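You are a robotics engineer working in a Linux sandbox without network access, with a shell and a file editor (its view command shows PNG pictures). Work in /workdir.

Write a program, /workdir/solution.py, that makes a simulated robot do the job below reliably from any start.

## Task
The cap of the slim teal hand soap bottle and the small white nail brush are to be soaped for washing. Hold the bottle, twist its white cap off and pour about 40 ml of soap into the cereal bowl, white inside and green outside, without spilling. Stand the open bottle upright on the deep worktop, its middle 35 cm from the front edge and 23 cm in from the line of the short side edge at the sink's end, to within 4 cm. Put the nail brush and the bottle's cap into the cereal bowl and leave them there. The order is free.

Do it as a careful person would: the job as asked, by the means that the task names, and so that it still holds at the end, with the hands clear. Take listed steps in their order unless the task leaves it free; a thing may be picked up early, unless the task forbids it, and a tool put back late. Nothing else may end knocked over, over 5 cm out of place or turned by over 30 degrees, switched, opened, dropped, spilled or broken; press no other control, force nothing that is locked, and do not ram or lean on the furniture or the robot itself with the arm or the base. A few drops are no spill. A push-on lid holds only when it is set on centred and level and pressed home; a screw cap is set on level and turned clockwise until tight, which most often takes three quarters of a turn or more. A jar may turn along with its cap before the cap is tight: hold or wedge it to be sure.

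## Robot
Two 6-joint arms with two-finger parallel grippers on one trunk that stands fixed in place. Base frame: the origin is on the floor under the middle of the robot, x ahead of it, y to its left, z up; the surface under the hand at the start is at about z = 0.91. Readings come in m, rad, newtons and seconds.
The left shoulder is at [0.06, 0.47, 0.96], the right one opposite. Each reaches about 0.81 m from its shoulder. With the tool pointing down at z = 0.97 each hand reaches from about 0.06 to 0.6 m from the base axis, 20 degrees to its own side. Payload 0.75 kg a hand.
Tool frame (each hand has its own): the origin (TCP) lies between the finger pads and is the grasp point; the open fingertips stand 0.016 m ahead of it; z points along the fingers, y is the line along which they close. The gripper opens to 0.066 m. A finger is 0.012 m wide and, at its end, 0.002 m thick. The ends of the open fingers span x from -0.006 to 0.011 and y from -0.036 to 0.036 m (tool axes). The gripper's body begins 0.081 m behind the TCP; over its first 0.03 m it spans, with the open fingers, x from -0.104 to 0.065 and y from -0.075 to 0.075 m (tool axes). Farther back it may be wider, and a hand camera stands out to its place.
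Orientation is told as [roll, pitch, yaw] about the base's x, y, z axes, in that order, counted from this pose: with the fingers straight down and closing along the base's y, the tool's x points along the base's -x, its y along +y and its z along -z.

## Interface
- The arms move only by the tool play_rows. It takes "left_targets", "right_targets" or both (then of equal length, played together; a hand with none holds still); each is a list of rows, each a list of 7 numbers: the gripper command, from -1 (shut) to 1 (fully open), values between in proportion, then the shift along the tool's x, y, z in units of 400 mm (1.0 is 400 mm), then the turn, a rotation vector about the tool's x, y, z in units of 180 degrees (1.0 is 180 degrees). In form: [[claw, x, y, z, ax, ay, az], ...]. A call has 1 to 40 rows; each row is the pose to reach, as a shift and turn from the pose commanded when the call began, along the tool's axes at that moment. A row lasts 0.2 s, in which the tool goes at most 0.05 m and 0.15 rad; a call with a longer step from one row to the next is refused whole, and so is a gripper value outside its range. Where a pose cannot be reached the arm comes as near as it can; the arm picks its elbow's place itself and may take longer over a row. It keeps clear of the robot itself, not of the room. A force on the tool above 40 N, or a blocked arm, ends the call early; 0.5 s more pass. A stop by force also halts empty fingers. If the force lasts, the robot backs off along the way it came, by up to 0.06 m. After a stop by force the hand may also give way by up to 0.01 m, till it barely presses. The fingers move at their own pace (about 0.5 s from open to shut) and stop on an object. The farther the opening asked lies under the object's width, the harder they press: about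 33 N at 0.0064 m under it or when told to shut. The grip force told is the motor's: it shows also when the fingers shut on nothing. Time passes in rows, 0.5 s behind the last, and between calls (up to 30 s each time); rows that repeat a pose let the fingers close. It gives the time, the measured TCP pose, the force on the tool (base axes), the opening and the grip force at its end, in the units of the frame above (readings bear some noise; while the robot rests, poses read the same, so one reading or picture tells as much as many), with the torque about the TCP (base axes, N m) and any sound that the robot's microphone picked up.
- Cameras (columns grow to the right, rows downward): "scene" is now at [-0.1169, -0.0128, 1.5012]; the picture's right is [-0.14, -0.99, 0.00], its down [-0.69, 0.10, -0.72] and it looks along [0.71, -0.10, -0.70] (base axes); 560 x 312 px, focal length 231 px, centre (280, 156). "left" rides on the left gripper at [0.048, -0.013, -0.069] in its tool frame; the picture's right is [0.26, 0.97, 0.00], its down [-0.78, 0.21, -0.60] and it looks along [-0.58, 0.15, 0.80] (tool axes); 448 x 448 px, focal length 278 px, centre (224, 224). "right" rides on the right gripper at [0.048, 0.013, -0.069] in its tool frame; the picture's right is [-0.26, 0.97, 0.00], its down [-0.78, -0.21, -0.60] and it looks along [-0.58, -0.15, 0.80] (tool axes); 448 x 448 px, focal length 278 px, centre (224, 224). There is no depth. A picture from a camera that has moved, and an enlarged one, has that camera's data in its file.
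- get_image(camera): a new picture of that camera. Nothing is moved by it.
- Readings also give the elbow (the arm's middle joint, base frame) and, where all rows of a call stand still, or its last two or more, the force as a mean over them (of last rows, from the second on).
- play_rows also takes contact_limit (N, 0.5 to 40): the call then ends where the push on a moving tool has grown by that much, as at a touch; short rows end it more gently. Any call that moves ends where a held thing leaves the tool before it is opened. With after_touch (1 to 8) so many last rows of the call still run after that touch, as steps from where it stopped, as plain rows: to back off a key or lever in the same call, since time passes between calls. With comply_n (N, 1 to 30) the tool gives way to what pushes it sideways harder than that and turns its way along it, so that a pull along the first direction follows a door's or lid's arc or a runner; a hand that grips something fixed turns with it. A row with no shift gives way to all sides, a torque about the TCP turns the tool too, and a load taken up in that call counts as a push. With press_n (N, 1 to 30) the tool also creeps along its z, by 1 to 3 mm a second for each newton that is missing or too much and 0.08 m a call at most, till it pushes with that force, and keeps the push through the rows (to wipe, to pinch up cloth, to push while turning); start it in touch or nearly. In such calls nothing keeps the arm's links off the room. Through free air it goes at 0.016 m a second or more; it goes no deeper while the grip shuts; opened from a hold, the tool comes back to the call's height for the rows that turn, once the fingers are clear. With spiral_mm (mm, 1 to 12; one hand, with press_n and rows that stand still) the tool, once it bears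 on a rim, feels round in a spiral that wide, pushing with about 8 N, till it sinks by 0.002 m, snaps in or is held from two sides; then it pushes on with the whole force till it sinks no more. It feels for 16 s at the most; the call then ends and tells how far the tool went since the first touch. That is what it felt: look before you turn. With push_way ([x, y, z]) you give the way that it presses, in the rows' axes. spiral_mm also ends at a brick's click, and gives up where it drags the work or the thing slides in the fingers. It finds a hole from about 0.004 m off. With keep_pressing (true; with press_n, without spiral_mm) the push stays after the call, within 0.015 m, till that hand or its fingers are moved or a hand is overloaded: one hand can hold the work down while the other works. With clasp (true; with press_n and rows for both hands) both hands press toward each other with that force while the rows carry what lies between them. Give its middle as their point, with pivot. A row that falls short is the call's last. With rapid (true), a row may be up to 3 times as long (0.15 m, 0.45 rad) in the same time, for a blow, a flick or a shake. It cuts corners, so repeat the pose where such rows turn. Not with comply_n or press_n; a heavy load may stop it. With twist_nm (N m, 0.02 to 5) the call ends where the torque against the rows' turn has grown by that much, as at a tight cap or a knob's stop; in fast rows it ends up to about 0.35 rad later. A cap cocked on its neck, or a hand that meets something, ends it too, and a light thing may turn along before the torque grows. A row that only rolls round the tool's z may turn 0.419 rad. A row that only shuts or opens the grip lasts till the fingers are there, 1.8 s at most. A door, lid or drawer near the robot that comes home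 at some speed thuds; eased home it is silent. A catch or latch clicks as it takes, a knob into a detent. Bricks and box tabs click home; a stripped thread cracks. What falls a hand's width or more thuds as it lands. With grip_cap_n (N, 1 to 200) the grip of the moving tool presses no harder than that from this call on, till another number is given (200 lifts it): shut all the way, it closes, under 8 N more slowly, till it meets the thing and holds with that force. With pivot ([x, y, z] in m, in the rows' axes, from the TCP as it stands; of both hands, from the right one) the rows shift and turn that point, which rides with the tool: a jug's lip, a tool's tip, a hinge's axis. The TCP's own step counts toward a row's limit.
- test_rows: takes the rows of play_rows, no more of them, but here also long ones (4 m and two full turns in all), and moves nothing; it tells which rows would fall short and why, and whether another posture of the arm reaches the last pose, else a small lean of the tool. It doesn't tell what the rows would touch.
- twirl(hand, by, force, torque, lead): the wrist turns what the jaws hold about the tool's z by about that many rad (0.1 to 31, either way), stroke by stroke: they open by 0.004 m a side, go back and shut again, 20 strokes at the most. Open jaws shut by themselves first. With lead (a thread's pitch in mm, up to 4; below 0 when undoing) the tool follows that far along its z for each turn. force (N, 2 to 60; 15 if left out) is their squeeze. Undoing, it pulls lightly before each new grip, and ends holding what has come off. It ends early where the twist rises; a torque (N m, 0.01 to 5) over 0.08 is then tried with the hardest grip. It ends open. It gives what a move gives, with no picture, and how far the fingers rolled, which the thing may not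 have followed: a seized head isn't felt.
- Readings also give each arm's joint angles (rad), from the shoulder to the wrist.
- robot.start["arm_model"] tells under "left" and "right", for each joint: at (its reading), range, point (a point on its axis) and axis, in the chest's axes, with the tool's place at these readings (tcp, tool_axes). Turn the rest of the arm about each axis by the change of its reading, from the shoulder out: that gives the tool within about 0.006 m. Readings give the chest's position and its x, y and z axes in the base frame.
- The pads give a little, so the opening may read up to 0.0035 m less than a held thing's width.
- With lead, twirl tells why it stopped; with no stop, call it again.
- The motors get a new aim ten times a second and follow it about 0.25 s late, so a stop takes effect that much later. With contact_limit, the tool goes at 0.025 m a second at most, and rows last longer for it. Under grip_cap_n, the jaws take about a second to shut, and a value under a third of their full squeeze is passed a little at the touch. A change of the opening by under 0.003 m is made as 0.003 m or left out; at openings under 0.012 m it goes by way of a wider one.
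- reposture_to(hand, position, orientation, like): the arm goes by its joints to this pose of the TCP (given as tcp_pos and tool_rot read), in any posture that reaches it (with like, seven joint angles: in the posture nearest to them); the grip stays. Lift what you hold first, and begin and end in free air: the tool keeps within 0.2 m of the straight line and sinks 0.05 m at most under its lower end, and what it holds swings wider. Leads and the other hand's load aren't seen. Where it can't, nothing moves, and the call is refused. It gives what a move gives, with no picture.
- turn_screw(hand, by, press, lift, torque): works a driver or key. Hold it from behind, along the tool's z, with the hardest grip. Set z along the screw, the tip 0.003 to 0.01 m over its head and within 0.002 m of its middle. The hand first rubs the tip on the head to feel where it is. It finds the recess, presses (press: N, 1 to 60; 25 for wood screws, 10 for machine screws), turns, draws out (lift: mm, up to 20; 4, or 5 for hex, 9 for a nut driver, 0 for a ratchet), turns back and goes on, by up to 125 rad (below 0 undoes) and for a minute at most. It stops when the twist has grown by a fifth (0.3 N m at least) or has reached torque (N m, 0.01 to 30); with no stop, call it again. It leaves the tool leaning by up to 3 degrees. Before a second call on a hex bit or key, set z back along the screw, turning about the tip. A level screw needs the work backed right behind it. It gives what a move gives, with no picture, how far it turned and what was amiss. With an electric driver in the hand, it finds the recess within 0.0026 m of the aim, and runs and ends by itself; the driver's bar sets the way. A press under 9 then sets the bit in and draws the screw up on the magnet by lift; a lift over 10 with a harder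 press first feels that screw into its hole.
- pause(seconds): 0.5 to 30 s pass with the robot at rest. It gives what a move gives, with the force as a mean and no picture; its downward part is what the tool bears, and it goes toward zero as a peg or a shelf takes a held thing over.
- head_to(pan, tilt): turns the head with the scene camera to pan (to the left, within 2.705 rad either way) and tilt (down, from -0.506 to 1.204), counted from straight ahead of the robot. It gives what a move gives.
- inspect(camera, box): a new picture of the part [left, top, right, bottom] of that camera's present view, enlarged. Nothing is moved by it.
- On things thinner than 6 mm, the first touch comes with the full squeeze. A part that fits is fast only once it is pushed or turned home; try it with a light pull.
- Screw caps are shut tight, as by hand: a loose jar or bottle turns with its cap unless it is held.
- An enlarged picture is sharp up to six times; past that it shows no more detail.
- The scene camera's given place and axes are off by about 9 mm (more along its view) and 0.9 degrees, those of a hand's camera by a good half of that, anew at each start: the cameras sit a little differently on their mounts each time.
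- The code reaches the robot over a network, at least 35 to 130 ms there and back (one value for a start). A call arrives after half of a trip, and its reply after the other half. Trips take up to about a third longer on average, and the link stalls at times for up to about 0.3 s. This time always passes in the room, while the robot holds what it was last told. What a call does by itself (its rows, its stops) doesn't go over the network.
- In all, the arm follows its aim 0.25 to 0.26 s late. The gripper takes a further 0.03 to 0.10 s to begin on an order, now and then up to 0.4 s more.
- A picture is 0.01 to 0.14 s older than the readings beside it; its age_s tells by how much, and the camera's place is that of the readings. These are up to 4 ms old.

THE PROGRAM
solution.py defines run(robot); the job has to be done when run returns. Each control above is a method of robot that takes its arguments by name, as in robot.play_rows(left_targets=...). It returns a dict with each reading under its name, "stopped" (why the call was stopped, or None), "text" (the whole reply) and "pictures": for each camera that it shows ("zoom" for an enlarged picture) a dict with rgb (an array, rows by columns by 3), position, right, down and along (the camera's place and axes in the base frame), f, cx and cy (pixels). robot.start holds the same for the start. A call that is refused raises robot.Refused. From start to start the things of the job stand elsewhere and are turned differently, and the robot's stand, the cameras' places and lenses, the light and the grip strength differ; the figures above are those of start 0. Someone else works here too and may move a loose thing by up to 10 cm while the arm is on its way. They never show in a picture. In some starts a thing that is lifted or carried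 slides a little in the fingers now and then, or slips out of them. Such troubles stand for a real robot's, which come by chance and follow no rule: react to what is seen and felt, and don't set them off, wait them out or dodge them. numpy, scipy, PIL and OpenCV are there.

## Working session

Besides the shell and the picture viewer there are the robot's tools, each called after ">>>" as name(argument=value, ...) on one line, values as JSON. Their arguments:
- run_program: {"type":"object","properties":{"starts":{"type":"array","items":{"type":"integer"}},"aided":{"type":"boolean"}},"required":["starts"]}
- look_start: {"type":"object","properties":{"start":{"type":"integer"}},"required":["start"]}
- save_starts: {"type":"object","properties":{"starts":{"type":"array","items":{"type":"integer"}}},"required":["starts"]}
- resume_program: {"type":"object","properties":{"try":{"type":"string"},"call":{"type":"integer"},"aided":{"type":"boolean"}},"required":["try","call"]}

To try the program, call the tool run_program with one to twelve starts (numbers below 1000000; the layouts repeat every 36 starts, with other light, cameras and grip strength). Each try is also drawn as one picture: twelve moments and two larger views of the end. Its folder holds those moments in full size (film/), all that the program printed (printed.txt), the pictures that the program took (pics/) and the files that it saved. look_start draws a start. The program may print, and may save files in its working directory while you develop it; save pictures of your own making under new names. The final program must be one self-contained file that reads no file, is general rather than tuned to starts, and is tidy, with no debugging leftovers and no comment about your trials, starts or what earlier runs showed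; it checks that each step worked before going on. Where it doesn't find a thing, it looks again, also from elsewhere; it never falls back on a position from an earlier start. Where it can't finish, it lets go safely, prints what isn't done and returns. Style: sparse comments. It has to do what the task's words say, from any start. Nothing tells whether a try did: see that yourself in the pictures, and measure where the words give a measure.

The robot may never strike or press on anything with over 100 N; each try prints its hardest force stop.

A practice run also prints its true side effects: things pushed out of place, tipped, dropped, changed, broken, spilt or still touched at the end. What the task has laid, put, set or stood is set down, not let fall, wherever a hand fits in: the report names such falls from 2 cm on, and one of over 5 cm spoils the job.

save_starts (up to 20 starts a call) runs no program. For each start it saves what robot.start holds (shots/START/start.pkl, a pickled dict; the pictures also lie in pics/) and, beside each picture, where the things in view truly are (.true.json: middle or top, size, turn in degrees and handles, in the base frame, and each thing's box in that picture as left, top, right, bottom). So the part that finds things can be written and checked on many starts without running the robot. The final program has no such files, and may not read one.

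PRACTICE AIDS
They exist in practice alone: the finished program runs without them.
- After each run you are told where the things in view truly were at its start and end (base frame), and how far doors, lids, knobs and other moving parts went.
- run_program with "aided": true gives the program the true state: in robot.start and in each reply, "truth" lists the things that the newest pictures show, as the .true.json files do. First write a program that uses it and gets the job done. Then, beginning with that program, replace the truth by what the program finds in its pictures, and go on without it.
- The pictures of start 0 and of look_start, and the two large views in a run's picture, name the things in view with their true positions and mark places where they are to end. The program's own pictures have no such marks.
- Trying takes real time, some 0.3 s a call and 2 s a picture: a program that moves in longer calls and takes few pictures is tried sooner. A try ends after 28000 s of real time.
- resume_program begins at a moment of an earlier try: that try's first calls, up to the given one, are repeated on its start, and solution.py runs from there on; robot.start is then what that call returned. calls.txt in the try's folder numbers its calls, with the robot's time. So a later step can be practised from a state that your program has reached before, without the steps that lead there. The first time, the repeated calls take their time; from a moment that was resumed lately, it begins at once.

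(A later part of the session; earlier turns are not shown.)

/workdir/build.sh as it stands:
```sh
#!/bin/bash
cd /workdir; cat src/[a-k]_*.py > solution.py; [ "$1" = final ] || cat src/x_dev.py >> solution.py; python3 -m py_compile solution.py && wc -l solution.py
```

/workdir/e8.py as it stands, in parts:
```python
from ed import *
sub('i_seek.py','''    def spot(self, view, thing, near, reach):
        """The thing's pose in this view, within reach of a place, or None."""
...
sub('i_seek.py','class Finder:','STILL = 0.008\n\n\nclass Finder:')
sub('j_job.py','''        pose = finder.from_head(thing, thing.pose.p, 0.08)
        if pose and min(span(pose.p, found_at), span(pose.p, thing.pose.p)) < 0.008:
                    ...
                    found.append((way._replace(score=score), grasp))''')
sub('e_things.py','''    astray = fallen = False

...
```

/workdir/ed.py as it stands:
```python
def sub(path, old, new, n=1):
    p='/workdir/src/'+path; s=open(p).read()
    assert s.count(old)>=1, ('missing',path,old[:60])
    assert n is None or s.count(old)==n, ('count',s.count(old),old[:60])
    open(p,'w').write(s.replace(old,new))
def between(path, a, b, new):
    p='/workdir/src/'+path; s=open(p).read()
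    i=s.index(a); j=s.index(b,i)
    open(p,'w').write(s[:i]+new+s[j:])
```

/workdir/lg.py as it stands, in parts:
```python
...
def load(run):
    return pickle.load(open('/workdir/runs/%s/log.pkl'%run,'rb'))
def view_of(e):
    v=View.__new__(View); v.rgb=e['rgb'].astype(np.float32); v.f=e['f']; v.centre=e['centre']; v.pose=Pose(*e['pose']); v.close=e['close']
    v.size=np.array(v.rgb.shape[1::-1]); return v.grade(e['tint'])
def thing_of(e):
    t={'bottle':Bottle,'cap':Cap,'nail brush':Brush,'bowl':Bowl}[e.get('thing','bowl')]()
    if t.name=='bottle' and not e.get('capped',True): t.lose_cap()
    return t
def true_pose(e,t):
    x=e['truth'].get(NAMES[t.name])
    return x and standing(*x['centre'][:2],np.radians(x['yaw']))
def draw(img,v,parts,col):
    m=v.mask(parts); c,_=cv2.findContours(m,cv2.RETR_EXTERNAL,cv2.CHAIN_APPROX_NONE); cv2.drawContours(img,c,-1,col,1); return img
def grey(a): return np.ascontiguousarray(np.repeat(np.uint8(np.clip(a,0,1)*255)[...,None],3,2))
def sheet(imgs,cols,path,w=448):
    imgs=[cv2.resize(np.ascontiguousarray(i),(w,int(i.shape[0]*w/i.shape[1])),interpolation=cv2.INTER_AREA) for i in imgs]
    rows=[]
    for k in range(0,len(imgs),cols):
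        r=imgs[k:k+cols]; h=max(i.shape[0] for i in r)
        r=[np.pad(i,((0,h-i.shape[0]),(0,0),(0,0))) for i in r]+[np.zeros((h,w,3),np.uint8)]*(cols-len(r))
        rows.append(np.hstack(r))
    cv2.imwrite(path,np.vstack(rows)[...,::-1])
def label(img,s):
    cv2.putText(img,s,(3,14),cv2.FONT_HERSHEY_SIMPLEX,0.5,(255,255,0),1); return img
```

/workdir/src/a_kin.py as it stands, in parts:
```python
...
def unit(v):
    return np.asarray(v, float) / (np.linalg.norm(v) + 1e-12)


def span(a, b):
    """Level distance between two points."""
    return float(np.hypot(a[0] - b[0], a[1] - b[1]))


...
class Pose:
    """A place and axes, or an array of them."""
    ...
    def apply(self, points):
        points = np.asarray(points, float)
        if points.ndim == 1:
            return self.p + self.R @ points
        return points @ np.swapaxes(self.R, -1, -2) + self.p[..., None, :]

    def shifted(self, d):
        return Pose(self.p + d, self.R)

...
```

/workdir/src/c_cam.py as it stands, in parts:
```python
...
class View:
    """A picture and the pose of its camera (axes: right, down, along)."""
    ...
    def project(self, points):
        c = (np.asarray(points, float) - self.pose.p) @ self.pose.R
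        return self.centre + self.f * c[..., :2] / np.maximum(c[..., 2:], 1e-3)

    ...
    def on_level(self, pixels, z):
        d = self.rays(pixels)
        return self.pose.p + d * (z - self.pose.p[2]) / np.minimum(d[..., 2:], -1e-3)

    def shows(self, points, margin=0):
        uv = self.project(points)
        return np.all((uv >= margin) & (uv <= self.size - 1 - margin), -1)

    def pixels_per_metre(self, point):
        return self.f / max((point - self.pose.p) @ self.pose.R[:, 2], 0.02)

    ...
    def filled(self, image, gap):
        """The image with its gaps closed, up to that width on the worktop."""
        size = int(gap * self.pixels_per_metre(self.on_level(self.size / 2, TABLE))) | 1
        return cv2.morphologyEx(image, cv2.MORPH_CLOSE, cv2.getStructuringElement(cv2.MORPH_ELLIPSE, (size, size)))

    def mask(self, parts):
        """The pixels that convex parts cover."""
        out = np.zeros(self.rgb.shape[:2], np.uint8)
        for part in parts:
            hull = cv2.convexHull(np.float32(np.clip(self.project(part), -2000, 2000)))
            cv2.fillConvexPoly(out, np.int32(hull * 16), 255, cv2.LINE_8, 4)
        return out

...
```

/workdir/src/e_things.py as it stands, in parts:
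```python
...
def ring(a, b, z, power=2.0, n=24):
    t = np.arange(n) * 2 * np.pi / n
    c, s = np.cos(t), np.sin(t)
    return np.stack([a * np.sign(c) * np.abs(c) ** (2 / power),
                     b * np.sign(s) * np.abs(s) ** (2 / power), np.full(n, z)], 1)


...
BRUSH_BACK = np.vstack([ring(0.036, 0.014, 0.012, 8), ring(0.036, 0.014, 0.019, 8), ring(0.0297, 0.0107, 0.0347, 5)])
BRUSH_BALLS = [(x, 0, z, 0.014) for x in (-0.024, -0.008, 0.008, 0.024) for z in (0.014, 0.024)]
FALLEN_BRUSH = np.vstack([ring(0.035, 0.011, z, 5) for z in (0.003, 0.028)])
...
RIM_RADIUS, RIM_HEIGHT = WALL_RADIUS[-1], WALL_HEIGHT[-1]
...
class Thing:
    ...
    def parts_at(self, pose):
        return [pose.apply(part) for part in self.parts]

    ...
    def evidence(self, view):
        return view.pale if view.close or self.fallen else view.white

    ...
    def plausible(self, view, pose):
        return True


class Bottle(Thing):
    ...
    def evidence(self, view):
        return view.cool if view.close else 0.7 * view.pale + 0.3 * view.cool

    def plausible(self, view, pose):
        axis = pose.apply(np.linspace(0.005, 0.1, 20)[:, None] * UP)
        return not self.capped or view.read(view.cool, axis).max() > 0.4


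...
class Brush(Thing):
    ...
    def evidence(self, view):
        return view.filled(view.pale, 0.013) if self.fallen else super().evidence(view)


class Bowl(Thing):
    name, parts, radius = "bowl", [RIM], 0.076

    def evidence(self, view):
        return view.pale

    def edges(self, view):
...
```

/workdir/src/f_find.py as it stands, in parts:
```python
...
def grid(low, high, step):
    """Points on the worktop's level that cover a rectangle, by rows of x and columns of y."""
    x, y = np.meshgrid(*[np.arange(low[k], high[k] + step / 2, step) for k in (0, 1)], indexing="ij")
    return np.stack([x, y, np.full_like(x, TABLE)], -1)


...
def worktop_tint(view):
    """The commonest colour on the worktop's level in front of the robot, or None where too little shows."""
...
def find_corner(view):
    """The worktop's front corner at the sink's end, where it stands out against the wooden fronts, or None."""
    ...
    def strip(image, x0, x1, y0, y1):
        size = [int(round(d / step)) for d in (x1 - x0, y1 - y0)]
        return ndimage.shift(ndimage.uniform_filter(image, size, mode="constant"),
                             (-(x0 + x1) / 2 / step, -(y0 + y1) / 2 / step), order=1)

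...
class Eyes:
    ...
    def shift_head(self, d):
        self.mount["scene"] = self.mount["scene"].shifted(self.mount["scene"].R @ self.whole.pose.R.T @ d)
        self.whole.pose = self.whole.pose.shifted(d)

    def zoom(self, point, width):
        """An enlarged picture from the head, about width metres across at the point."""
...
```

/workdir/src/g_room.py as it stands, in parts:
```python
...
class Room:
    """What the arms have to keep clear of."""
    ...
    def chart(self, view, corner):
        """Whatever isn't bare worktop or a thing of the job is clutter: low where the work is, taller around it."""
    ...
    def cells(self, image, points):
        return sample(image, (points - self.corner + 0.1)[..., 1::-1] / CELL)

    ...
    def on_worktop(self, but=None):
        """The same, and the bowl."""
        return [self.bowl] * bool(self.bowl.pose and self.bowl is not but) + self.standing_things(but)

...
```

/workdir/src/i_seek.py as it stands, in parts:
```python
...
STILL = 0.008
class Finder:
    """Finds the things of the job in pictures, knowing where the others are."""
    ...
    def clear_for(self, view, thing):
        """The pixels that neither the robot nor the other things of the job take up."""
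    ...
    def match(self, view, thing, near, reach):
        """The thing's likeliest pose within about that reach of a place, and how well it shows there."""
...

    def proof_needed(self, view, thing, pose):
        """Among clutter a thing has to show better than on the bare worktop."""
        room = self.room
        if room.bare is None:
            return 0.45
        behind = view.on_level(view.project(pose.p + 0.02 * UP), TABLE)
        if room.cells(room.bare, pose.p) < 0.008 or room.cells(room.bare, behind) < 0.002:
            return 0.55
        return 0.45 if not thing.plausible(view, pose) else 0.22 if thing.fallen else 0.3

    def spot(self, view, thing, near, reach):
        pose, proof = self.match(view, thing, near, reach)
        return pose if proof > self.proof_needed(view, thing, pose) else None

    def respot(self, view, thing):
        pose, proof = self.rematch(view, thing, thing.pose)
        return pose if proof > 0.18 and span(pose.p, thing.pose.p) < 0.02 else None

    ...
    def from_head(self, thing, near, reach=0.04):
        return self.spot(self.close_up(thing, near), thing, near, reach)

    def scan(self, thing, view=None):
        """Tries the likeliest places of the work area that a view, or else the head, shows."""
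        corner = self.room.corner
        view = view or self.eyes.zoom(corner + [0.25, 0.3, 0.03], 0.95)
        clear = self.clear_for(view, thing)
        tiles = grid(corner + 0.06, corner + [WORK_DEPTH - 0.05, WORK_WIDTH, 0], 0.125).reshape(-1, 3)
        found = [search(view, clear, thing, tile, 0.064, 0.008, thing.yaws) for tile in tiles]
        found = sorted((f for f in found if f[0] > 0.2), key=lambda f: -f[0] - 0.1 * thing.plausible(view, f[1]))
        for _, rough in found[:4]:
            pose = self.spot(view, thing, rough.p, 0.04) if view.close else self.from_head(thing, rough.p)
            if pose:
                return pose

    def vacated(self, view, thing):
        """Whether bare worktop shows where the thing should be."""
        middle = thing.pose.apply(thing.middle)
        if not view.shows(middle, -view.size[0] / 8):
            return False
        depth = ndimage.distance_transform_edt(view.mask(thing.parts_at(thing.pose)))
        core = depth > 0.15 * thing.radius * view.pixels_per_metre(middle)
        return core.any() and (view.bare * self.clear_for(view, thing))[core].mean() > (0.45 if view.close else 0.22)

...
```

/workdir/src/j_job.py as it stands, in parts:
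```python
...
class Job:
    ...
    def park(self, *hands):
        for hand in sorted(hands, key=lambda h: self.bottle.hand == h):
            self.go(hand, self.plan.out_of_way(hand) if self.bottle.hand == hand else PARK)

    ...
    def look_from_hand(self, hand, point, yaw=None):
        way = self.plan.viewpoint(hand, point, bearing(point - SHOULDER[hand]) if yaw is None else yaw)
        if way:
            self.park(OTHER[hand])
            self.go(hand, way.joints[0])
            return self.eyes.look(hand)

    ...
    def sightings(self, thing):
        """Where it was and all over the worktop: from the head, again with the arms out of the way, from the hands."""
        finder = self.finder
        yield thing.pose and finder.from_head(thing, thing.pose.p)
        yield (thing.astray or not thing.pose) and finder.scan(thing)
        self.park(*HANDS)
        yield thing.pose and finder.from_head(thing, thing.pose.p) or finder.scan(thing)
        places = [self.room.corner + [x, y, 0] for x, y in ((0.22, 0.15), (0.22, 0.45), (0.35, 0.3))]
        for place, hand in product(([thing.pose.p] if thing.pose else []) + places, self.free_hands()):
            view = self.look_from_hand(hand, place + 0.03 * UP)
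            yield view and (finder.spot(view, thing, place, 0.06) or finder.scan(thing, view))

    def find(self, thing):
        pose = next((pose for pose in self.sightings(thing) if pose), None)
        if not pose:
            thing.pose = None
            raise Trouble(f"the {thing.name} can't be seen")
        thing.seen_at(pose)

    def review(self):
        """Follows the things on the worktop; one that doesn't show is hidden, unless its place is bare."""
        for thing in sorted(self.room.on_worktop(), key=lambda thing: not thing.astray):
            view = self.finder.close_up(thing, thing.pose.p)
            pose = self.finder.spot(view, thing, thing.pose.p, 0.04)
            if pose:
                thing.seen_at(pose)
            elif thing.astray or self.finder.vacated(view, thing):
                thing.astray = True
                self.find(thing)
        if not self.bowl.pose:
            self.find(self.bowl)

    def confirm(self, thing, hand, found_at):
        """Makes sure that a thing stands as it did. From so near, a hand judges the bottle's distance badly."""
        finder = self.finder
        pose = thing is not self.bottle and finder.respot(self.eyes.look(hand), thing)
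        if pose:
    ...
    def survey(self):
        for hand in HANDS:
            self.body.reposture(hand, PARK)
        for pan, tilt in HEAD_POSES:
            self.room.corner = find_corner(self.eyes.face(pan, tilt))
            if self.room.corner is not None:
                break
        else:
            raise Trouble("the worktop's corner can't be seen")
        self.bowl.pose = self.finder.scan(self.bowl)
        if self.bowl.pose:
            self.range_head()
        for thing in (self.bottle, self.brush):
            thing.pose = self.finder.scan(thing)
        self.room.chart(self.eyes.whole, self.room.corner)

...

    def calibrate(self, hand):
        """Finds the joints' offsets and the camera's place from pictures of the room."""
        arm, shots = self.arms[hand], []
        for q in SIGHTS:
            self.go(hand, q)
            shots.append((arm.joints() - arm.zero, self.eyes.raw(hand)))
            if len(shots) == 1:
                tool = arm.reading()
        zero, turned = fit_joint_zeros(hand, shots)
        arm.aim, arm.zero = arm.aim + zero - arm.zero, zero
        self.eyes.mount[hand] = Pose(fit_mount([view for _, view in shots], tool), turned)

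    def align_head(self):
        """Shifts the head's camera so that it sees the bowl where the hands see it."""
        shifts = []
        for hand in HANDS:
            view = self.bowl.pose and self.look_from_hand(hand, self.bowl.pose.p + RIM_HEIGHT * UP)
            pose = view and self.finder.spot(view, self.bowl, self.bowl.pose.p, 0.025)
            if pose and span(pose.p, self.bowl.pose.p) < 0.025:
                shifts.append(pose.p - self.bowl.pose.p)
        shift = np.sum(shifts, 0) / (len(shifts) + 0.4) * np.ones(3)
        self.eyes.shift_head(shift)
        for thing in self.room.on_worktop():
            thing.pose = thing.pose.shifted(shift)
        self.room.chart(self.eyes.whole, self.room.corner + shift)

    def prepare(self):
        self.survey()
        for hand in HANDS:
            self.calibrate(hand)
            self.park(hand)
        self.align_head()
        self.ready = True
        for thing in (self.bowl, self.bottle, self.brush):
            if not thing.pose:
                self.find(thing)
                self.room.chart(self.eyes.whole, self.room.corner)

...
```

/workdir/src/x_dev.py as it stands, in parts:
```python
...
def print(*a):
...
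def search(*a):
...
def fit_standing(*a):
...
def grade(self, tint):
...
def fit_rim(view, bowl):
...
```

```bash
cd /workdir; export OMP_NUM_THREADS=1; cat > e9.py <<'E'
from ed import *
between('i_seek.py','    def scan(','    def vacated(','''    def overview(self):
        return self.eyes.zoom(self.room.corner + [0.25, 0.3, 0.03], 0.95)

    def likely_poses(self, view, thing):
        corner, clear = self.room.corner, self.clear_for(view, thing)
        tiles = grid(corner + 0.06, corner + [WORK_DEPTH - 0.05, WORK_WIDTH, 0], 0.125).reshape(-1, 3)
        found = [search(view, clear, thing, tile, 0.064, 0.008, thing.yaws) for tile in tiles]
        found = sorted((f for f in found if f[0] > 0.2), key=lambda f: -f[0] - 0.1 * thing.plausible(view, f[1]))
        return [pose for _, pose in found[:4]]

    def scan(self, thing, view=None):
        """Tries the likeliest places of the work area that a view, or else the head, shows."""
        view = view or self.overview()
        for rough in self.likely_poses(view, thing):
            pose = self.spot(view, thing, rough.p, 0.04) if view.close else self.from_head(thing, rough.p)
            if pose:
                return pose

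''')
between('j_job.py','        self.bowl.pose = self.finder.scan(self.bowl)','    def calibrate(','''        self.range_head(self.finder.likely_poses(self.finder.overview(), self.bowl))
        for thing in (self.bowl, self.bottle, self.brush):
            thing.pose = self.finder.scan(thing)
        self.room.chart(self.eyes.whole, self.room.corner)

    def range_head(self, guesses):
        """Shifts the head's camera along its line of sight till the bowl shows at its true size."""
        for guess in guesses:
            view = self.eyes.zoom(guess.p + 0.04 * UP, 0.3)
            pose, share = fit_rim(view, fit_rim(view, guess)[0])
            if share > 0.8:
                sight = pose.p + RIM_HEIGHT * UP - view.pose.p
                self.eyes.shift_head(sight * (TABLE - pose.p[2]) / sight[2])
                corner = find_corner(self.eyes.whole)
                self.room.corner = self.room.corner if corner is None else corner
                return

''')
sub('j_job.py','''        self.align_head()
        self.ready = True
        for thing in (self.bowl, self.bottle, self.brush):
''','''        if not self.bowl.pose:
            self.find(self.bowl)
            self.range_head([self.bowl.pose])
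        self.align_head()
        self.ready = True
        for thing in (self.bottle, self.brush):
''')
sub('j_job.py','view = self.bowl.pose and self.look_from_hand(','view = self.look_from_hand(')
E
python3 e9.py; ./build.sh; cat > t47.py <<'E'
from lg import *
for run,n in (('028_start30',8),('028_start30',42)):
    for e in load(run):
        if e['n']==n and e['kind']=='spot':
            v=view_of(e); t=Bowl(); T=true_pose(e,t); g=search(v,v.clear,t,T.p,.064,.008,[0])[1]
            for k in range(3):
                g,sh=fit_rim(v,g); sight=g.p+RIM_HEIGHT*UP-v.pose.p; s=sight*(TABLE-g.p[2])/sight[2]; print(n,(g.p-T.p)*1000,round(sh,2),(g.p+s-T.p)*1000)
E
python3 t47.py; for r in runs/028_start*; do echo -n "${r:9} "; grep "errors" $r/dev.txt | tail -1 | cut -c20-170; done
```

```text
2201 solution.py
8 [-3.734 -5.986 21.171] 0.98 [ 26.2   -15.161   0.   ]
8 [-6.211 -5.379 22.895] 0.97 [ 26.158 -15.308   0.   ]
8 [-6.374 -5.339 23.011] 0.96 [ 26.159 -15.319   0.   ]
42 [-3.861 -5.953 21.248] 0.98 [ 26.18  -15.162   0.   ]
42 [-6.299 -5.36  22.952] 0.97 [ 26.151 -15.314   0.   ]
42 [-6.472 -5.312 23.075] 0.97 [ 26.152 -15.32    0.   ]
start15 rs corner [4. 6.] bowl err [0. 3.] yaw 0 bottle err [0. 3.] yaw -8 nail brush err [5. 5.] yaw -4 head [ 5.1 -6.1 17. ]
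start17 rs corner [5. 1.] bowl err [2. 1.] yaw 0 bottle err [-0.  0.] yaw -1 nail brush err [3. 1.] yaw -0 head [-4.1  7.5 -0.1]
start22 rs corner [4. 1.] bowl err [1. 1.] yaw 0 bottle err [-3.  2.] yaw 1 nail brush err [1. 1.] yaw -3 head [ 2.1 -1.5 -9.5]
start27 rs corner [7. 1.] bowl err [5. 1.] yaw 0 bottle err [2. 0.] yaw -2 nail brush err [6. 3.] yaw 0 head [ 6.7  4.9 13.5]
start30 rs corner [ 11. -18.] bowl  bottle err [20. -6.] yaw 16 nail brush err [14. -7.] yaw -2 head [0. 0. 0.]
start31 rs corner [1. 2.] bowl err [-2.  2.] yaw 0 bottle err [-5.  2.] yaw 2 nail brush err [-1.  1.] yaw -0 head [-5.5  2.2 -7.3]
start32 rs corner [2. 1.] bowl err [-2.  2.] yaw 0 bottle err [-5.  2.] yaw -1 nail brush err [-1.  1.] yaw -0 head [ 4.7 -9.4  1.9]
start33 rs corner [3. 1.] bowl err [-1.  1.] yaw 0 bottle err [-5.  1.] yaw 1 nail brush err [-1.  0.] yaw -0 head [-1.9 -0.6 13. ]
start35 rs corner [11. -4.] bowl  bottle err [ -5. -12.] yaw 0 nail brush err [  4. -15.] yaw 1 head [0. 0. 0.]
start43 rs corner [ 5. -2.] bowl err [ 5. -2.] yaw 0 bottle err [ 0. -1.] yaw -4 nail brush err [ 7. -2.] yaw 1 head [-10.7  -6.4  23. ]
start47 rs corner [4. 1.] bowl err [3. 0.] yaw 0 bottle err [-0. -0.] yaw 1 nail brush  head [-3.4  5.1 -1. ]
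start57 rs corner [ 9. -1.] bowl err [ 8. -1.] yaw 0 bottle err [ 6. -1.] yaw -0 nail brush err [10. -1.] yaw -0 head [ -5.8   3.5 -11. ]
```

```bash
cd /workdir; export OMP_NUM_THREADS=1; grep -n "brush" runs/028_start47/dev.txt | grep -v "sink\|held" | awk 'NR<=4 || NR>22' | cut -c1-140 | head -40; cat > t46.py <<'E'
from lg import *
ims=[]
for arg in sys.argv[1:]:
  run,ns=arg.split(':'); ns=[int(x) for x in ns.split(',')]; L=load(run)
  for n in ns:
    e=[e for e in L if e['n']==n and 'fit' in e and e['kind']!='held'][-1]
    v=view_of(e); t=thing_of(e); T=true_pose(e,t); im=e['rgb'].copy()
    draw(im,v,t.parts_at(Pose(*e['fit'])),(255,0,0))
    if T: draw(im,v,t.parts_at(T),(0,255,0))
    ims+=[label(im,'%s %d %s'%(run[4:],e['n'],e['kind'])),grey(t.evidence(v)*.8*v.clear+.2*v.clear)]
sheet(ims,4,'v/a.png',w=420)
E
python3 t46.py 028_start47:70,86 028_start17:77,83
```

```text
2:[ 13   6.4]    spot nail brush head no score 0.70 share 0.61 shift [ 3. -1.] err [12. -8.] yaw -0
3:[ 14   6.4]    spot nail brush head no score 0.71 share 0.62 shift [3. 4.] err [12. -8.] yaw -1
4:[ 15   6.4]    spot nail brush head no score 0.61 share 0.41 shift [-4.  5.] err [231.  86.] yaw -50
5:[ 16   6.4]    spot nail brush head no score 0.52 share 0.48 shift [-1. -4.] err [101.  69.] yaw 48
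27:[ 64  72.9]    spot nail brush hand no score 0.39 share 0.77 shift [  8. -14.] err [ 118. -146.] yaw -56
28:[ 64  72.9]    spot nail brush hand no score 0.40 share 0.65 shift [4. 4.] err [206.  17.] yaw 36
29:[ 67  78.7]    spot nail brush hand OK score 0.77 share 0.87 shift [-28.  61.] err [7. 4.] yaw 7
30:[ 70  78.7]    spot nail brush head no score 0.51 share 0.35 shift [ -2. -10.] err [ 5. -6.] yaw -10
35:[ 86  90.8]    respot nail brush head no score 0.35 share 0.46 shift [-5. -5.] err [ 2. -1.] yaw 4
36:[ 86  90.8]    spot nail brush head no score 0.44 share 0.51 shift [ 90. -20.] err [ 97. -16.] yaw 61
72:[175 203.2]    spot nail brush head no score 0.34 share 0.42 shift [13. -1.] err [17. -4.] yaw -3
131:[296 381.2] > pick nail brush left 
133:[302 398.2]    respot nail brush head no score 0.28 share 0.44 shift [-2.  2.] err [ 2. -1.] yaw 3
134:[302 398.2]    spot nail brush head no score 0.28 share 0.44 shift [1. 5.] err [5. 2.] yaw 7
135:[304 398.2]    respot nail brush hand OK score 0.79 share 0.86 shift [2. 7.] err [6. 3.] yaw 2
136:[306 400.1]    respot nail brush head no score 0.26 share 0.32 shift [-0. -3.] err [6. 1.] yaw 2
137:[306 400.1]    spot nail brush head no score 0.35 share 0.47 shift [ 88. -98.] err [ 93. -95.] yaw 48
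138:[308 400.1]    respot nail brush hand OK score 0.69 share 0.72 shift [-1. -1.] err [5. 3.] yaw 1
140:[312 405.4] > put_down nail brush 0.69
146:[322 426.4]    MOVED nail brush [0.489, 0.227, 0.929] -> [0.36, 0.125, 0.929] yaw -140.0 89.0 tilt 0
147:[322 426.4] > pick nail brush right 
149:[327 440.5]    MOVED nail brush [0.36, 0.125, 0.929] -> [0.367, 0.182, 0.929] yaw 89.0 89.0 tilt 0
150:[327 440.5]    respot nail brush head no score 0.15 share 0.15 shift [ 7. 13.] err [  4. -44.] yaw 5
151:[327 440.5]    spot nail brush head OK score 0.73 share 0.77 shift [ 6. 58.] err [2. 1.] yaw -0
152:[327 440.5] ## Trouble in putting the nail brush in the bowl: the nail brush has been moved
153:[329 442.5]    spot nail brush head OK score 0.67 share 0.76 shift [ 6. 58.] err [2. 1.] yaw -0
157:[332 442.5] > pick nail brush left 
159:[338 455.2]    respot nail brush hand OK score 0.83 share 0.81 shift [3. 5.] err [6. 5.] yaw -0
160:[342 457.7]    respot nail brush hand OK score 0.73 share 0.73 shift [ 0. -0.] err [6. 5.] yaw -0
162:[348 464.2] > put_down nail brush 0.71
168:[357 475.3]    MOVED nail brush [0.367, 0.182, 0.929] -> [0.36, 0.125, 0.929] yaw 89.0 89.0 tilt 0
169:[357 475.3] > pick nail brush right 
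171:[363 489.2]    respot nail brush hand OK score 0.70 share 0.84 shift [-5.  1.] err [-2.  1.] yaw 1
172:[369 493.2]    respot nail brush hand OK score 0.63 share 0.81 shift [ 0. -0.] err [-2.  0.] yaw 1
177:[386 521.4]    left nail brush [0.648, -0.212, 0.952] yaw 1.0 tilt 2 meant [ 0.64  -0.21   0.917]
178:[386 521.4]    in soap nail brush hand True
180:[394 529.1] END poured 38.7215518951416 goal [ 0.654 -0.049  0.91 ] {'hand soap bottle': ([0.652, -0.04, 0.991], 0), 'cereal bowl': ([0.
```

View /workdir/v/a.png

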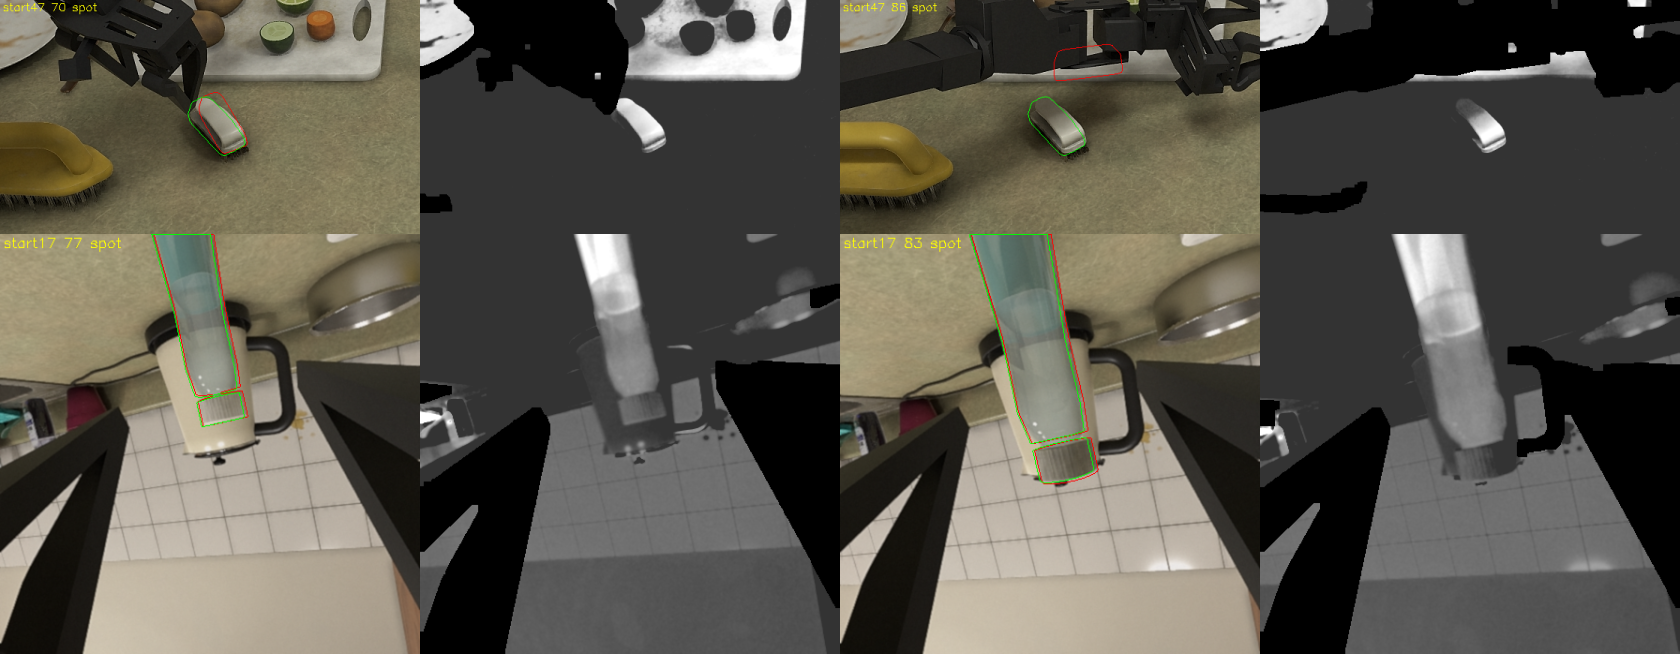

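```bash
cd /workdir; export OMP_NUM_THREADS=1; cat > t48.py <<'E'
import re,glob,collections,numpy as np
S=collections.defaultdict(list)
for f in sorted(glob.glob('runs/02[78]_*/dev.txt'))+sorted(glob.glob('runs/03*/dev.txt')):
    for l in open(f):
        m=re.match(r'\[\s*(\d+)\s+([\d.]+)\]\s+(spot|respot) (.*?) (hand|head) (OK|no) score (\S+) share (\S+) shift \[(.*?)\] err \[(.*?)\]',l)
        if m:
            e=np.hypot(*map(float,m[10].split())); sh=np.hypot(*map(float,m[9].split()))
            S[m[3],m[4],m[5],'true' if e<14 else 'false' if e>30 else 'mid'].append((float(m[7])*float(m[8]),f[5:16].strip('/'),int(m[1]),m[7],m[8]))
for k in sorted(S):
    if k[3]=='mid': continue
    v=sorted(S[k],reverse=k[3]=='false')[:4]; print(*k,len(S[k]),' '.join('%.2f(%s:%d)'%(x[0],x[1].replace('_start','/'),x[2]) for x in v))
E
python3 t48.py
```

```text
respot bottle hand true 21 0.16(028/17:83) 0.22(028/47:136) 0.22(027/25:69) 0.25(027/4:75)
respot bottle head true 35 -0.04(027/12:219) -0.02(028/35:65) -0.00(028/32:255) -0.00(028/17:104)
respot bowl head false 1 -0.00(028/17:58)
respot bowl head true 6 0.03(028/47:233) 0.03(027/12:289) 0.05(027/4:62) 0.07(028/35:92)
respot cap hand true 25 0.74(027/4:218) 0.81(027/18:238) 0.82(028/31:204) 0.85(028/22:202)
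respot cap head false 1 0.00(028/15:257)
respot cap head true 10 0.00(027/17:285) 0.00(027/20:207) 0.00(027/4:208) 0.00(027/6:191)
respot nail brush hand true 60 0.23(027/18:317) 0.33(028/33:231) 0.35(027/20:234) 0.39(028/35:241)
respot nail brush head false 2 0.02(028/47:327) 0.00(028/35:217)
respot nail brush head true 36 0.00(028/33:191) -0.00(028/33:229) 0.00(028/57:94) 0.00(027/4:210)
spot bottle hand true 63 0.34(027/6:251) 0.37(027/18:91) 0.37(027/12:327) 0.38(027/17:368)
spot bottle head false 31 0.30(027/17:72) 0.30(027/17:125) 0.30(027/17:99) 0.28(027/17:149)
spot bottle head true 28 0.00(028/35:264) 0.02(028/35:252) 0.03(027/4:59) 0.05(028/35:57)
spot bowl hand true 44 0.66(028/22:43) 0.67(027/22:43) 0.67(027/25:43) 0.69(028/31:43)
spot bowl head false 5 0.41(028/30:132) 0.03(028/35:92) 0.01(028/17:61) 0.01(028/17:60)
spot bowl head true 17 0.03(027/12:289) 0.03(028/35:123) 0.05(027/4:62) 0.10(028/57:145)
spot cap head false 17 0.00(028/47:272) 0.00(028/33:198) 0.00(028/32:224) 0.00(028/31:202)
spot cap head true 3 0.00(027/17:285) 0.00(028/47:265) 0.09(027/20:198)
spot nail brush hand false 26 0.54(027/18:79) 0.50(027/18:72) 0.48(027/18:79) 0.46(027/18:69)
spot nail brush hand true 7 0.35(027/18:72) 0.36(027/18:72) 0.43(027/18:267) 0.54(027/18:79)
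spot nail brush head false 57 0.40(027/18:283) 0.32(028/27:67) 0.28(027/18:217) 0.26(027/18:262)
spot nail brush head true 49 0.00(028/15:128) 0.02(028/31:253) 0.04(028/43:112) 0.04(027/20:254)
```

```bash
cd /workdir; export OMP_NUM_THREADS=1; grep "nail brush" runs/027_start18/dev.txt | awk '{ if ($0 ~ /score/) { for(i=1;i<=NF;i++){ if($i=="score") s=$(i+1); if($i=="share") h=$(i+1)}; if (s*h>0.33) print } else print }' | cut -c1-130 | head -40; python3 - <<'E'
from lg import *
L=load('027_start18'); ims=[]
for n in (12,72,79,283):
    E=[e for e in L if e['n']==n and e['kind']=='spot' and e['thing']=='nail brush']
    if not E: continue
    v=view_of(E[0]); t=Brush(); im=E[0]['rgb'].copy()
    for e in E: draw(im,v,t.parts_at(Pose(*e['fit'])),(255,0,0))
    ims+=[label(im,str(n)),grey(t.evidence(v)*.8*v.clear+.2*v.clear)]
sheet(ims,4,'v/a.png',w=420)
E
```

```text
[ 16   6.8]    errors corner [-1. -4.] bowl err [-5. -5.] yaw 0 bottle err [-6. -6.] yaw -1 nail brush  head [1.5 0.3 6.9]
[ 49  66.5]    errors corner [ 3. -1.] bowl err [-1. -2.] yaw 0 bottle err [-2. -2.] yaw -1 nail brush  head [-2.  -2.7 10. ]
[ 69  85.6]    spot nail brush hand no score 0.65 share 0.71 shift [-2. -8.] err [ 59. -11.] yaw 39
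[ 69  85.6]    spot nail brush hand no score 0.64 share 0.71 shift [ 6. 20.] err [ 59. -11.] yaw 40
[ 69  85.6]    spot nail brush hand no score 0.41 share 1.00 shift [9. 1.] err [172. 164.] yaw -3
[ 72  91.7]    spot nail brush hand no score 0.38 share 0.92 shift [  0. -45.] err [-5. -0.] yaw -1
[ 72  91.7]    spot nail brush hand no score 0.68 share 0.74 shift [ 2. -1.] err [180. -11.] yaw 13
[ 72  91.7]    spot nail brush hand no score 0.39 share 0.92 shift [3. 2.] err [-4. -0.] yaw -2
[ 79 101.4]    spot nail brush hand no score 0.59 share 0.94 shift [ 11. -44.] err [6. 1.] yaw 0
[ 79 101.4]    spot nail brush hand no score 0.64 share 0.84 shift [-1. -5.] err [ 60. 150.] yaw 46
[ 79 101.4]    spot nail brush hand no score 0.57 share 0.94 shift [-2. -5.] err [7. 1.] yaw 2
[ 79 101.4]    spot nail brush hand no score 0.61 share 0.79 shift [-11.  -6.] err [183.  16.] yaw -16
[ 84 110.9]    spot nail brush hand OK score 0.88 share 0.88 shift [1. 2.] err [-7. -1.] yaw 1
[257 340.2] > sink nail brush
[267 351.3]    spot nail brush hand OK score 0.49 share 0.87 shift [ 1. -1.] err [-6. -1.] yaw -1
[267 351.3] > pick nail brush left 
[276 360.6]    respot nail brush hand OK score 0.88 share 0.87 shift [-2.  1.] err [-7. -1.] yaw -0
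[283 364.9]    spot nail brush head no score 0.63 share 0.64 shift [ 63. 101.] err [ 56. 100.] yaw 38
[285 364.9]    respot nail brush hand OK score 0.81 share 0.81 shift [0. 0.] err [-7. -1.] yaw -0
[290 371.7] > put_down nail brush 0.70
[301 390.6]    MOVED nail brush [0.478, 0.175, 0.929] -> [0.393, 0.108, 0.929] yaw 51.0 -134.0 tilt 0
[301 390.6] > pick nail brush right 
[311 404.1]    respot nail brush hand OK score 0.71 share 0.64 shift [4. 2.] err [ 6. -0.] yaw 1
[326 420.2]    held nail brush off (tool axes) [-6. -0. -1.] tilt true/own 29 29 w 0.0269
[332 428.1]    left nail brush [0.404, -0.154, 0.951] yaw -23.0 tilt 16 meant [ 0.414 -0.156  0.917]
[332 428.1]    in soap nail brush hand True
[340 435.0] END poured 45.15730285644531 goal [ 0.603 -0.001  0.91 ] {'hand soap bottle': ([0.6, 0.0, 0.991], 0), 'cereal bowl': (
```

View /workdir/v/a.png

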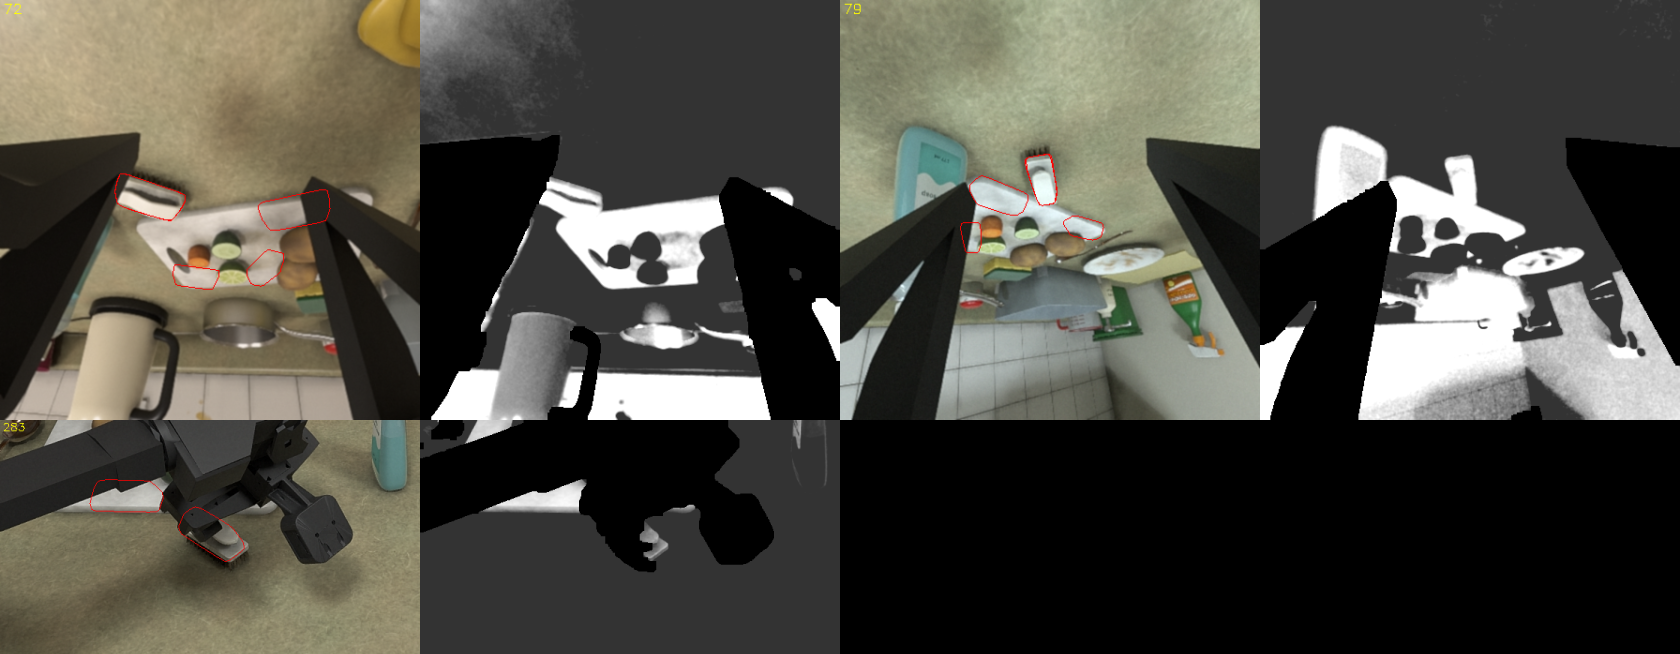

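```bash
cd /workdir; export OMP_NUM_THREADS=1; cat > t49.py <<'E'
from lg import *
BR=np.vstack([ring(0.033,0.012,z,8) for z in (0.001,0.012)])
def dark(v,P):
    band=(v.mask([P.apply(BR)])>0)&(v.mask([P.apply(BRUSH_BACK)])==0)
    n=band.sum()/v.pixels_per_metre(P.p)**2*1e6
    if band.sum()<5: return n,0,9,9
    return n,v.clear[band].mean(),np.percentile(v.light[band],25),np.median(v.light[band])
R=[]
for f in sorted(glob.glob('runs/02[478]_*/log.pkl')):
    run=f.split('/')[1]; seen=set()
    for e in load(run):
        if e['kind']=='spot' and e['thing']=='nail brush' and 'nail brush' in e['truth'] and e['truth']['nail brush']['tilt']<10:
            v=view_of(e); t=Brush(); P=Pose(*e['fit']); T=true_pose(e,t); err=span(P.p,T.p)
            if .018<err<.04: continue
            sc=search(v,v.clear,t,P.p,.004,.004,[P.yaw()])[0]; sh=fit_standing(v,t,P)[1]
            if sc*sh>.25: R.append((err<.018,v.close,sc*sh,*dark(v,P),run,e['n'],np.degrees(np.arcsin(-unit(P.p-v.pose.p)[2]))))
pickle.dump(R,open('br.pkl','wb'))
for ok in (1,0):
  for close in (0,1):
    r=[x for x in R if x[0]==ok and x[1]==close]; print('true' if ok else 'false','hand' if close else 'head',len(r),'q25 light pct',np.percentile([x[5] for x in r],[0,10,50,90,100]))
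    for x in sorted(r,key=lambda x:-x[5] if ok else x[5])[:7]: print('    proof %.2f area %.0f clear %.2f q25 %.2f med %.2f %s %d el%.0f'%x[2:])
E
python3 t49.py
```

```text
true head 63 q25 light pct [-2.444 -1.777 -1.537 -1.304 -0.511]
    proof 0.45 area 174 clear 1.00 q25 -0.51 med -0.40 024_start21 225 el42
    proof 0.42 area 129 clear 0.99 q25 -0.73 med -0.63 024_start9 252 el46
    proof 0.62 area 340 clear 1.00 q25 -1.18 med -1.07 028_start43 13 el48
    proof 0.54 area 224 clear 1.00 q25 -1.21 med -0.70 024_start29 342 el48
    proof 0.64 area 391 clear 1.00 q25 -1.25 med -1.03 028_start32 13 el47
    proof 0.84 area 118 clear 1.00 q25 -1.29 med -1.04 027_start17 13 el48
    proof 0.83 area 117 clear 1.00 q25 -1.30 med -1.04 028_start17 13 el48
true hand 98 q25 light pct [-2.097 -1.406  9.     9.     9.   ]
    proof 0.71 area 0 clear 0.00 q25 9.00 med 9.00 024_start11 301 el80
    proof 0.56 area 0 clear 0.00 q25 9.00 med 9.00 024_start11 307 el84
    proof 0.68 area 0 clear 0.00 q25 9.00 med 9.00 024_start11 326 el80
    proof 0.59 area 0 clear 0.00 q25 9.00 med 9.00 024_start11 332 el84
    proof 0.68 area 0 clear 0.00 q25 9.00 med 9.00 024_start11 351 el80
    proof 0.56 area 0 clear 0.00 q25 9.00 med 9.00 024_start11 358 el84
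    proof 0.47 area 0 clear 0.00 q25 9.00 med 9.00 024_start11 392 el81
false head 9 q25 light pct [-1.019 -0.984 -0.564 -0.436 -0.307]
    proof 0.40 area 388 clear 0.02 q25 -1.02 med -0.95 024_start11 398 el33
    proof 0.31 area 563 clear 0.00 q25 -0.97 med -0.96 024_start11 423 el33
    proof 0.33 area 531 clear 0.71 q25 -0.66 med 0.12 024_start11 399 el35
    proof 0.31 area 193 clear 0.72 q25 -0.57 med -0.33 028_start27 67 el40
    proof 0.42 area 476 clear 0.97 q25 -0.56 med -0.50 027_start18 283 el40
    proof 0.26 area 372 clear 1.00 q25 -0.54 med -0.47 027_start18 262 el35
    proof 0.26 area 170 clear 0.99 q25 -0.49 med -0.45 027_start18 217 el41
false hand 8 q25 light pct [-1.606 -1.484 -1.348 -0.199 -0.182]
    proof 0.46 area 253 clear 0.25 q25 -1.61 med -1.57 027_start18 79 el26
    proof 0.27 area 487 clear 0.50 q25 -1.43 med -0.33 028_start47 64 el19
    proof 0.27 area 480 clear 0.50 q25 -1.43 med -0.32 028_start47 64 el19
    proof 0.25 area 609 clear 0.53 q25 -1.36 med -0.26 028_start47 64 el27
    proof 0.26 area 503 clear 0.67 q25 -1.33 med -0.46 027_start18 72 el42
    proof 0.26 area 658 clear 0.73 q25 -0.32 med -0.24 028_start47 64 el27
    proof 0.49 area 526 clear 1.00 q25 -0.21 med -0.16 027_start18 79 el26
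```

```bash
cd /workdir; ls runs/027_start18/pics | head -30 | tr '\n' ' '; cat runs/027_start18/pics/$(ls runs/027_start18/pics | grep zoom | grep json | head -1); python3 - <<'E'
from ed import *
sub('e_things.py','''BRUSH_BALLS = [(x, 0, z, 0.014)''','''BRISTLES = np.vstack([ring(0.033, 0.012, z, 8) for z in (0.001, 0.012)])
BRUSH_BALLS = [(x, 0, z, 0.014)''')
sub('e_things.py','''        return view.filled(view.pale, 0.013) if self.fallen else super().evidence(view)
''','''        return view.filled(view.pale, 0.013) if self.fallen else super().evidence(view)

    def plausible(self, view, pose):
        """Dark bristles show under its back, unless it is seen from straight above."""
        band = view.mask([pose.apply(BRISTLES)]) > view.mask([pose.apply(BRUSH_BACK)])
        if self.fallen or band.sum() < (0.009 * view.pixels_per_metre(pose.p)) ** 2:
            return True
        return (view.clear * (view.light < -0.85))[band].mean() > 0.15
''')
between('i_seek.py','    def proof_needed(','    def spot(','''    def proof_needed(self, view, thing, pose):
        """Among clutter a thing has to show better than on the bare worktop."""
        room, plausible = self.room, thing.plausible(view, pose)
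        if room.bare is None:
            return 0.38 if plausible else 0.55
        behind = view.on_level(view.project(pose.p + 0.02 * UP), TABLE)
        if room.cells(room.bare, pose.p) < 0.008 or room.cells(room.bare, behind) < 0.002:
            return 0.5 if plausible else np.inf
        return 0.45 if not plausible else 0.22 if thing.fallen else 0.3

''')
sub('i_seek.py','-f[0] - 0.1 * thing.plausible(view, f[1]))','-f[0] - 0.2 * thing.plausible(view, f[1]))')
sub('i_seek.py','found[:4]]','found[:5]]')
sub('i_seek.py','''        return pose if proof > 0.18 and span(pose.p, thing.pose.p) < 0.02 else None''','''        return pose if proof > (0.12 if view.close else 0.18) and span(pose.p, thing.pose.p) < 0.02 else None''')
between('j_job.py','    def align_head(','    def prepare(','''    def align_head(self):
        """Shifts the head's camera so that it sees the bowl where the hands see it, unless that is moved meanwhile."""
        bowl = self.bowl
        for _ in range(3):
            place = bowl.pose.p
            views = [self.look_from_hand(hand, place + RIM_HEIGHT * UP) for hand in HANDS]
            poses = [self.finder.spot(view, bowl, place, 0.05) for view in views if view]
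            self.park(*HANDS)
            self.find(bowl)
            if span(bowl.pose.p, place) < STILL:
                shifts = [pose.p - place for pose in poses if pose]
                shift = sum(shifts, np.zeros(3)) / (len(shifts) + 0.2)
                self.eyes.shift_head(shift)
                for thing in self.room.on_worktop():
                    thing.pose = thing.pose.shifted(shift)
                return self.room.chart(self.eyes.whole, self.room.corner + shift)

''')
E
./build.sh
```

```text
000_left.json 000_left.png 000_right.json 000_right.png 000_scene.json 000_scene.png 007_scene.json 007_scene.png 008_zoom.json 008_zoom.png 009_zoom.json 009_zoom.png 010_zoom.json 010_zoom.png 011_zoom.json 011_zoom.png 012_zoom.json 012_zoom.png 013_zoom.json 013_zoom.png 014_zoom.json 014_zoom.png 015_zoom.json 015_zoom.png 016_zoom.json 016_zoom.png 017_zoom.json 017_zoom.png 018_left.json 018_left.png {"position": [-0.1149, -0.0001, 1.5031], "right": [-0.0003, -1.0, 0.0], "down": [-0.6826, 0.0002, -0.7308], "along": [0.7308, -0.0002, -0.6826], "f": 489.7, "cx": 326.2, "cy": 155.6, "age_s": 0.102}2212 solution.py
```

```bash
cd /workdir; export OMP_NUM_THREADS=1; cat > t50.py <<'E'
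from lg import *
import json,re
def pic(p):
    j=json.load(open(p+'.json')); j['rgb']=cv2.imread(p+'.png')[...,::-1]; v=View(j); v.close=False; return v
for d in sorted(glob.glob('runs/02[478]_*')):
    L=load(d[5:]); T=[e for e in L if 'nail brush' in e['truth'] and 'cereal bowl' in e['truth'] and 'hand soap bottle' in e['truth']][0]
    w=pic(sorted(glob.glob(d+'/pics/00[1-9]_scene.png'))[0][:-4]); tint=worktop_tint(w); w.grade(tint)
    v=pic(sorted(glob.glob(d+'/pics/*_zoom.png'))[0][:-4]).grade(tint)
    bowl,bottle,brush=Bowl(),Bottle(),Brush(); room=Room({},bowl,[bottle,brush]); room.corner=find_corner(w); F=Finder(room,None); out=[]
    for t in (bowl,bottle,brush):
        P=true_pose(T,t); c=F.likely_poses(v,t); k=[i for i,p in enumerate(c) if span(p.p,P.p)<.04]; out.append(k[0] if k else None); t.pose=c[k[0]] if k else None
    print(d[5:].replace('_start','/'),out,end='; ')
E
python3 t50.py
```

```text
024/11 [0, 0, 0]; 024/13 [0, 0, 0]; 024/19 [0, 0, 0]; 024/2 [0, 0, 0]; 024/21 [0, 0, 0]; 024/29 [0, 0, 0]; 024/34 [0, 0, 0]; 024/9 [0, 0, 0]; 027/12 [0, 0, 0]; 027/15 [0, 0, 0]; 027/16 [0, 1, 0]; 027/17 [0, 0, 0]; 027/18 [0, 0, 0]; 027/20 [0, 0, 0]; 027/22 [0, 0, 0]; 027/23 [0, 0, 0]; 027/25 [0, 0, 0]; 027/4 [0, 0, 0]; 027/6 [0, 0, 0]; 027/8 [0, 0, 0]; 028/15 [0, 0, 0]; 028/17 [0, 0, 0]; 028/22 [0, 0, 0]; 028/27 [0, 0, 0]; 028/30 [0, 0, 0]; 028/31 [0, 0, 0]; 028/32 [0, 0, 0]; 028/33 [0, 0, 0]; 028/35 [0, 0, 0]; 028/43 [0, 0, 0]; 028/47 [0, 0, 0]; 028/57 [0, 0, 0]; 
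```

```bash
cd /workdir; export OMP_NUM_THREADS=1; head -8 runs/027_start16/dev.txt | cut -c1-150; ./build.sh; timeout 200 python3 sim.py 0 3,11,30
```

```text
[  2   1.6] > prepare
[ 13   6.0]    errors corner [-1.  2.] bowl err [-2.  1.] yaw 0 bottle err [-5.  1.] yaw 2 nail brush err [-1.  1.] yaw 0 head [0.5 0.1 2.7]
[ 24  24.6]    zero left [-0.8 -0.1 -0.1  2.9 -1.2  0.1] mount [-11.9   1.3   3.5]
[ 38  46.3]    zero right [ 0.7 -0.1 -0.1 -2.8  2.5  2. ] mount [ 2.3 -2.4  2. ]
[ 43  57.6]    spot bowl hand OK score 0.85 share 1.00 shift [ 6. -5.] err [ 4. -4.] yaw 0
[ 46  64.9]    spot bowl hand OK score 0.86 share 0.95 shift [-6. -3.] err [-8. -2.] yaw 0
[ 46  64.9]    errors corner [-1. -1.] bowl err [-2. -2.] yaw 0 bottle err [-5. -2.] yaw 2 nail brush err [-1. -3.] yaw 0 head [3.7 0.2 2.6]
[ 49  64.9] > uncap
2212 solution.py
ok    3/0  cpu6 t237 looks22 off0 | R+bo0.3 rpour0.6 rpour0.6 linto0.5 f14/r25 -bo0.9 L+na0.8 linto0.7 f16/r12 R+bo1.0 rto_g0.9 -bo0.9
ok   11/0  cpu10 t304 looks33 off10 | L+bo1.0 -bo1.0 R+bo1.0 rpour0.7 rpour0.7 -bo0.6 -ca0.3 R+ca0.7 rinto0.2 f17/r25 L+na0.9 -na0.7 R+na0.9 rinto0.4 f17/r12
ok   30/0  cpu6 t241 looks33 off0 | R+bo1.0 rpour0.6 rpour0.6 -bo0.7 -ca0.2 R+ca0.6 rinto0.7 f16/r25 R+na0.9 rinto0.5 f18/r12
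```

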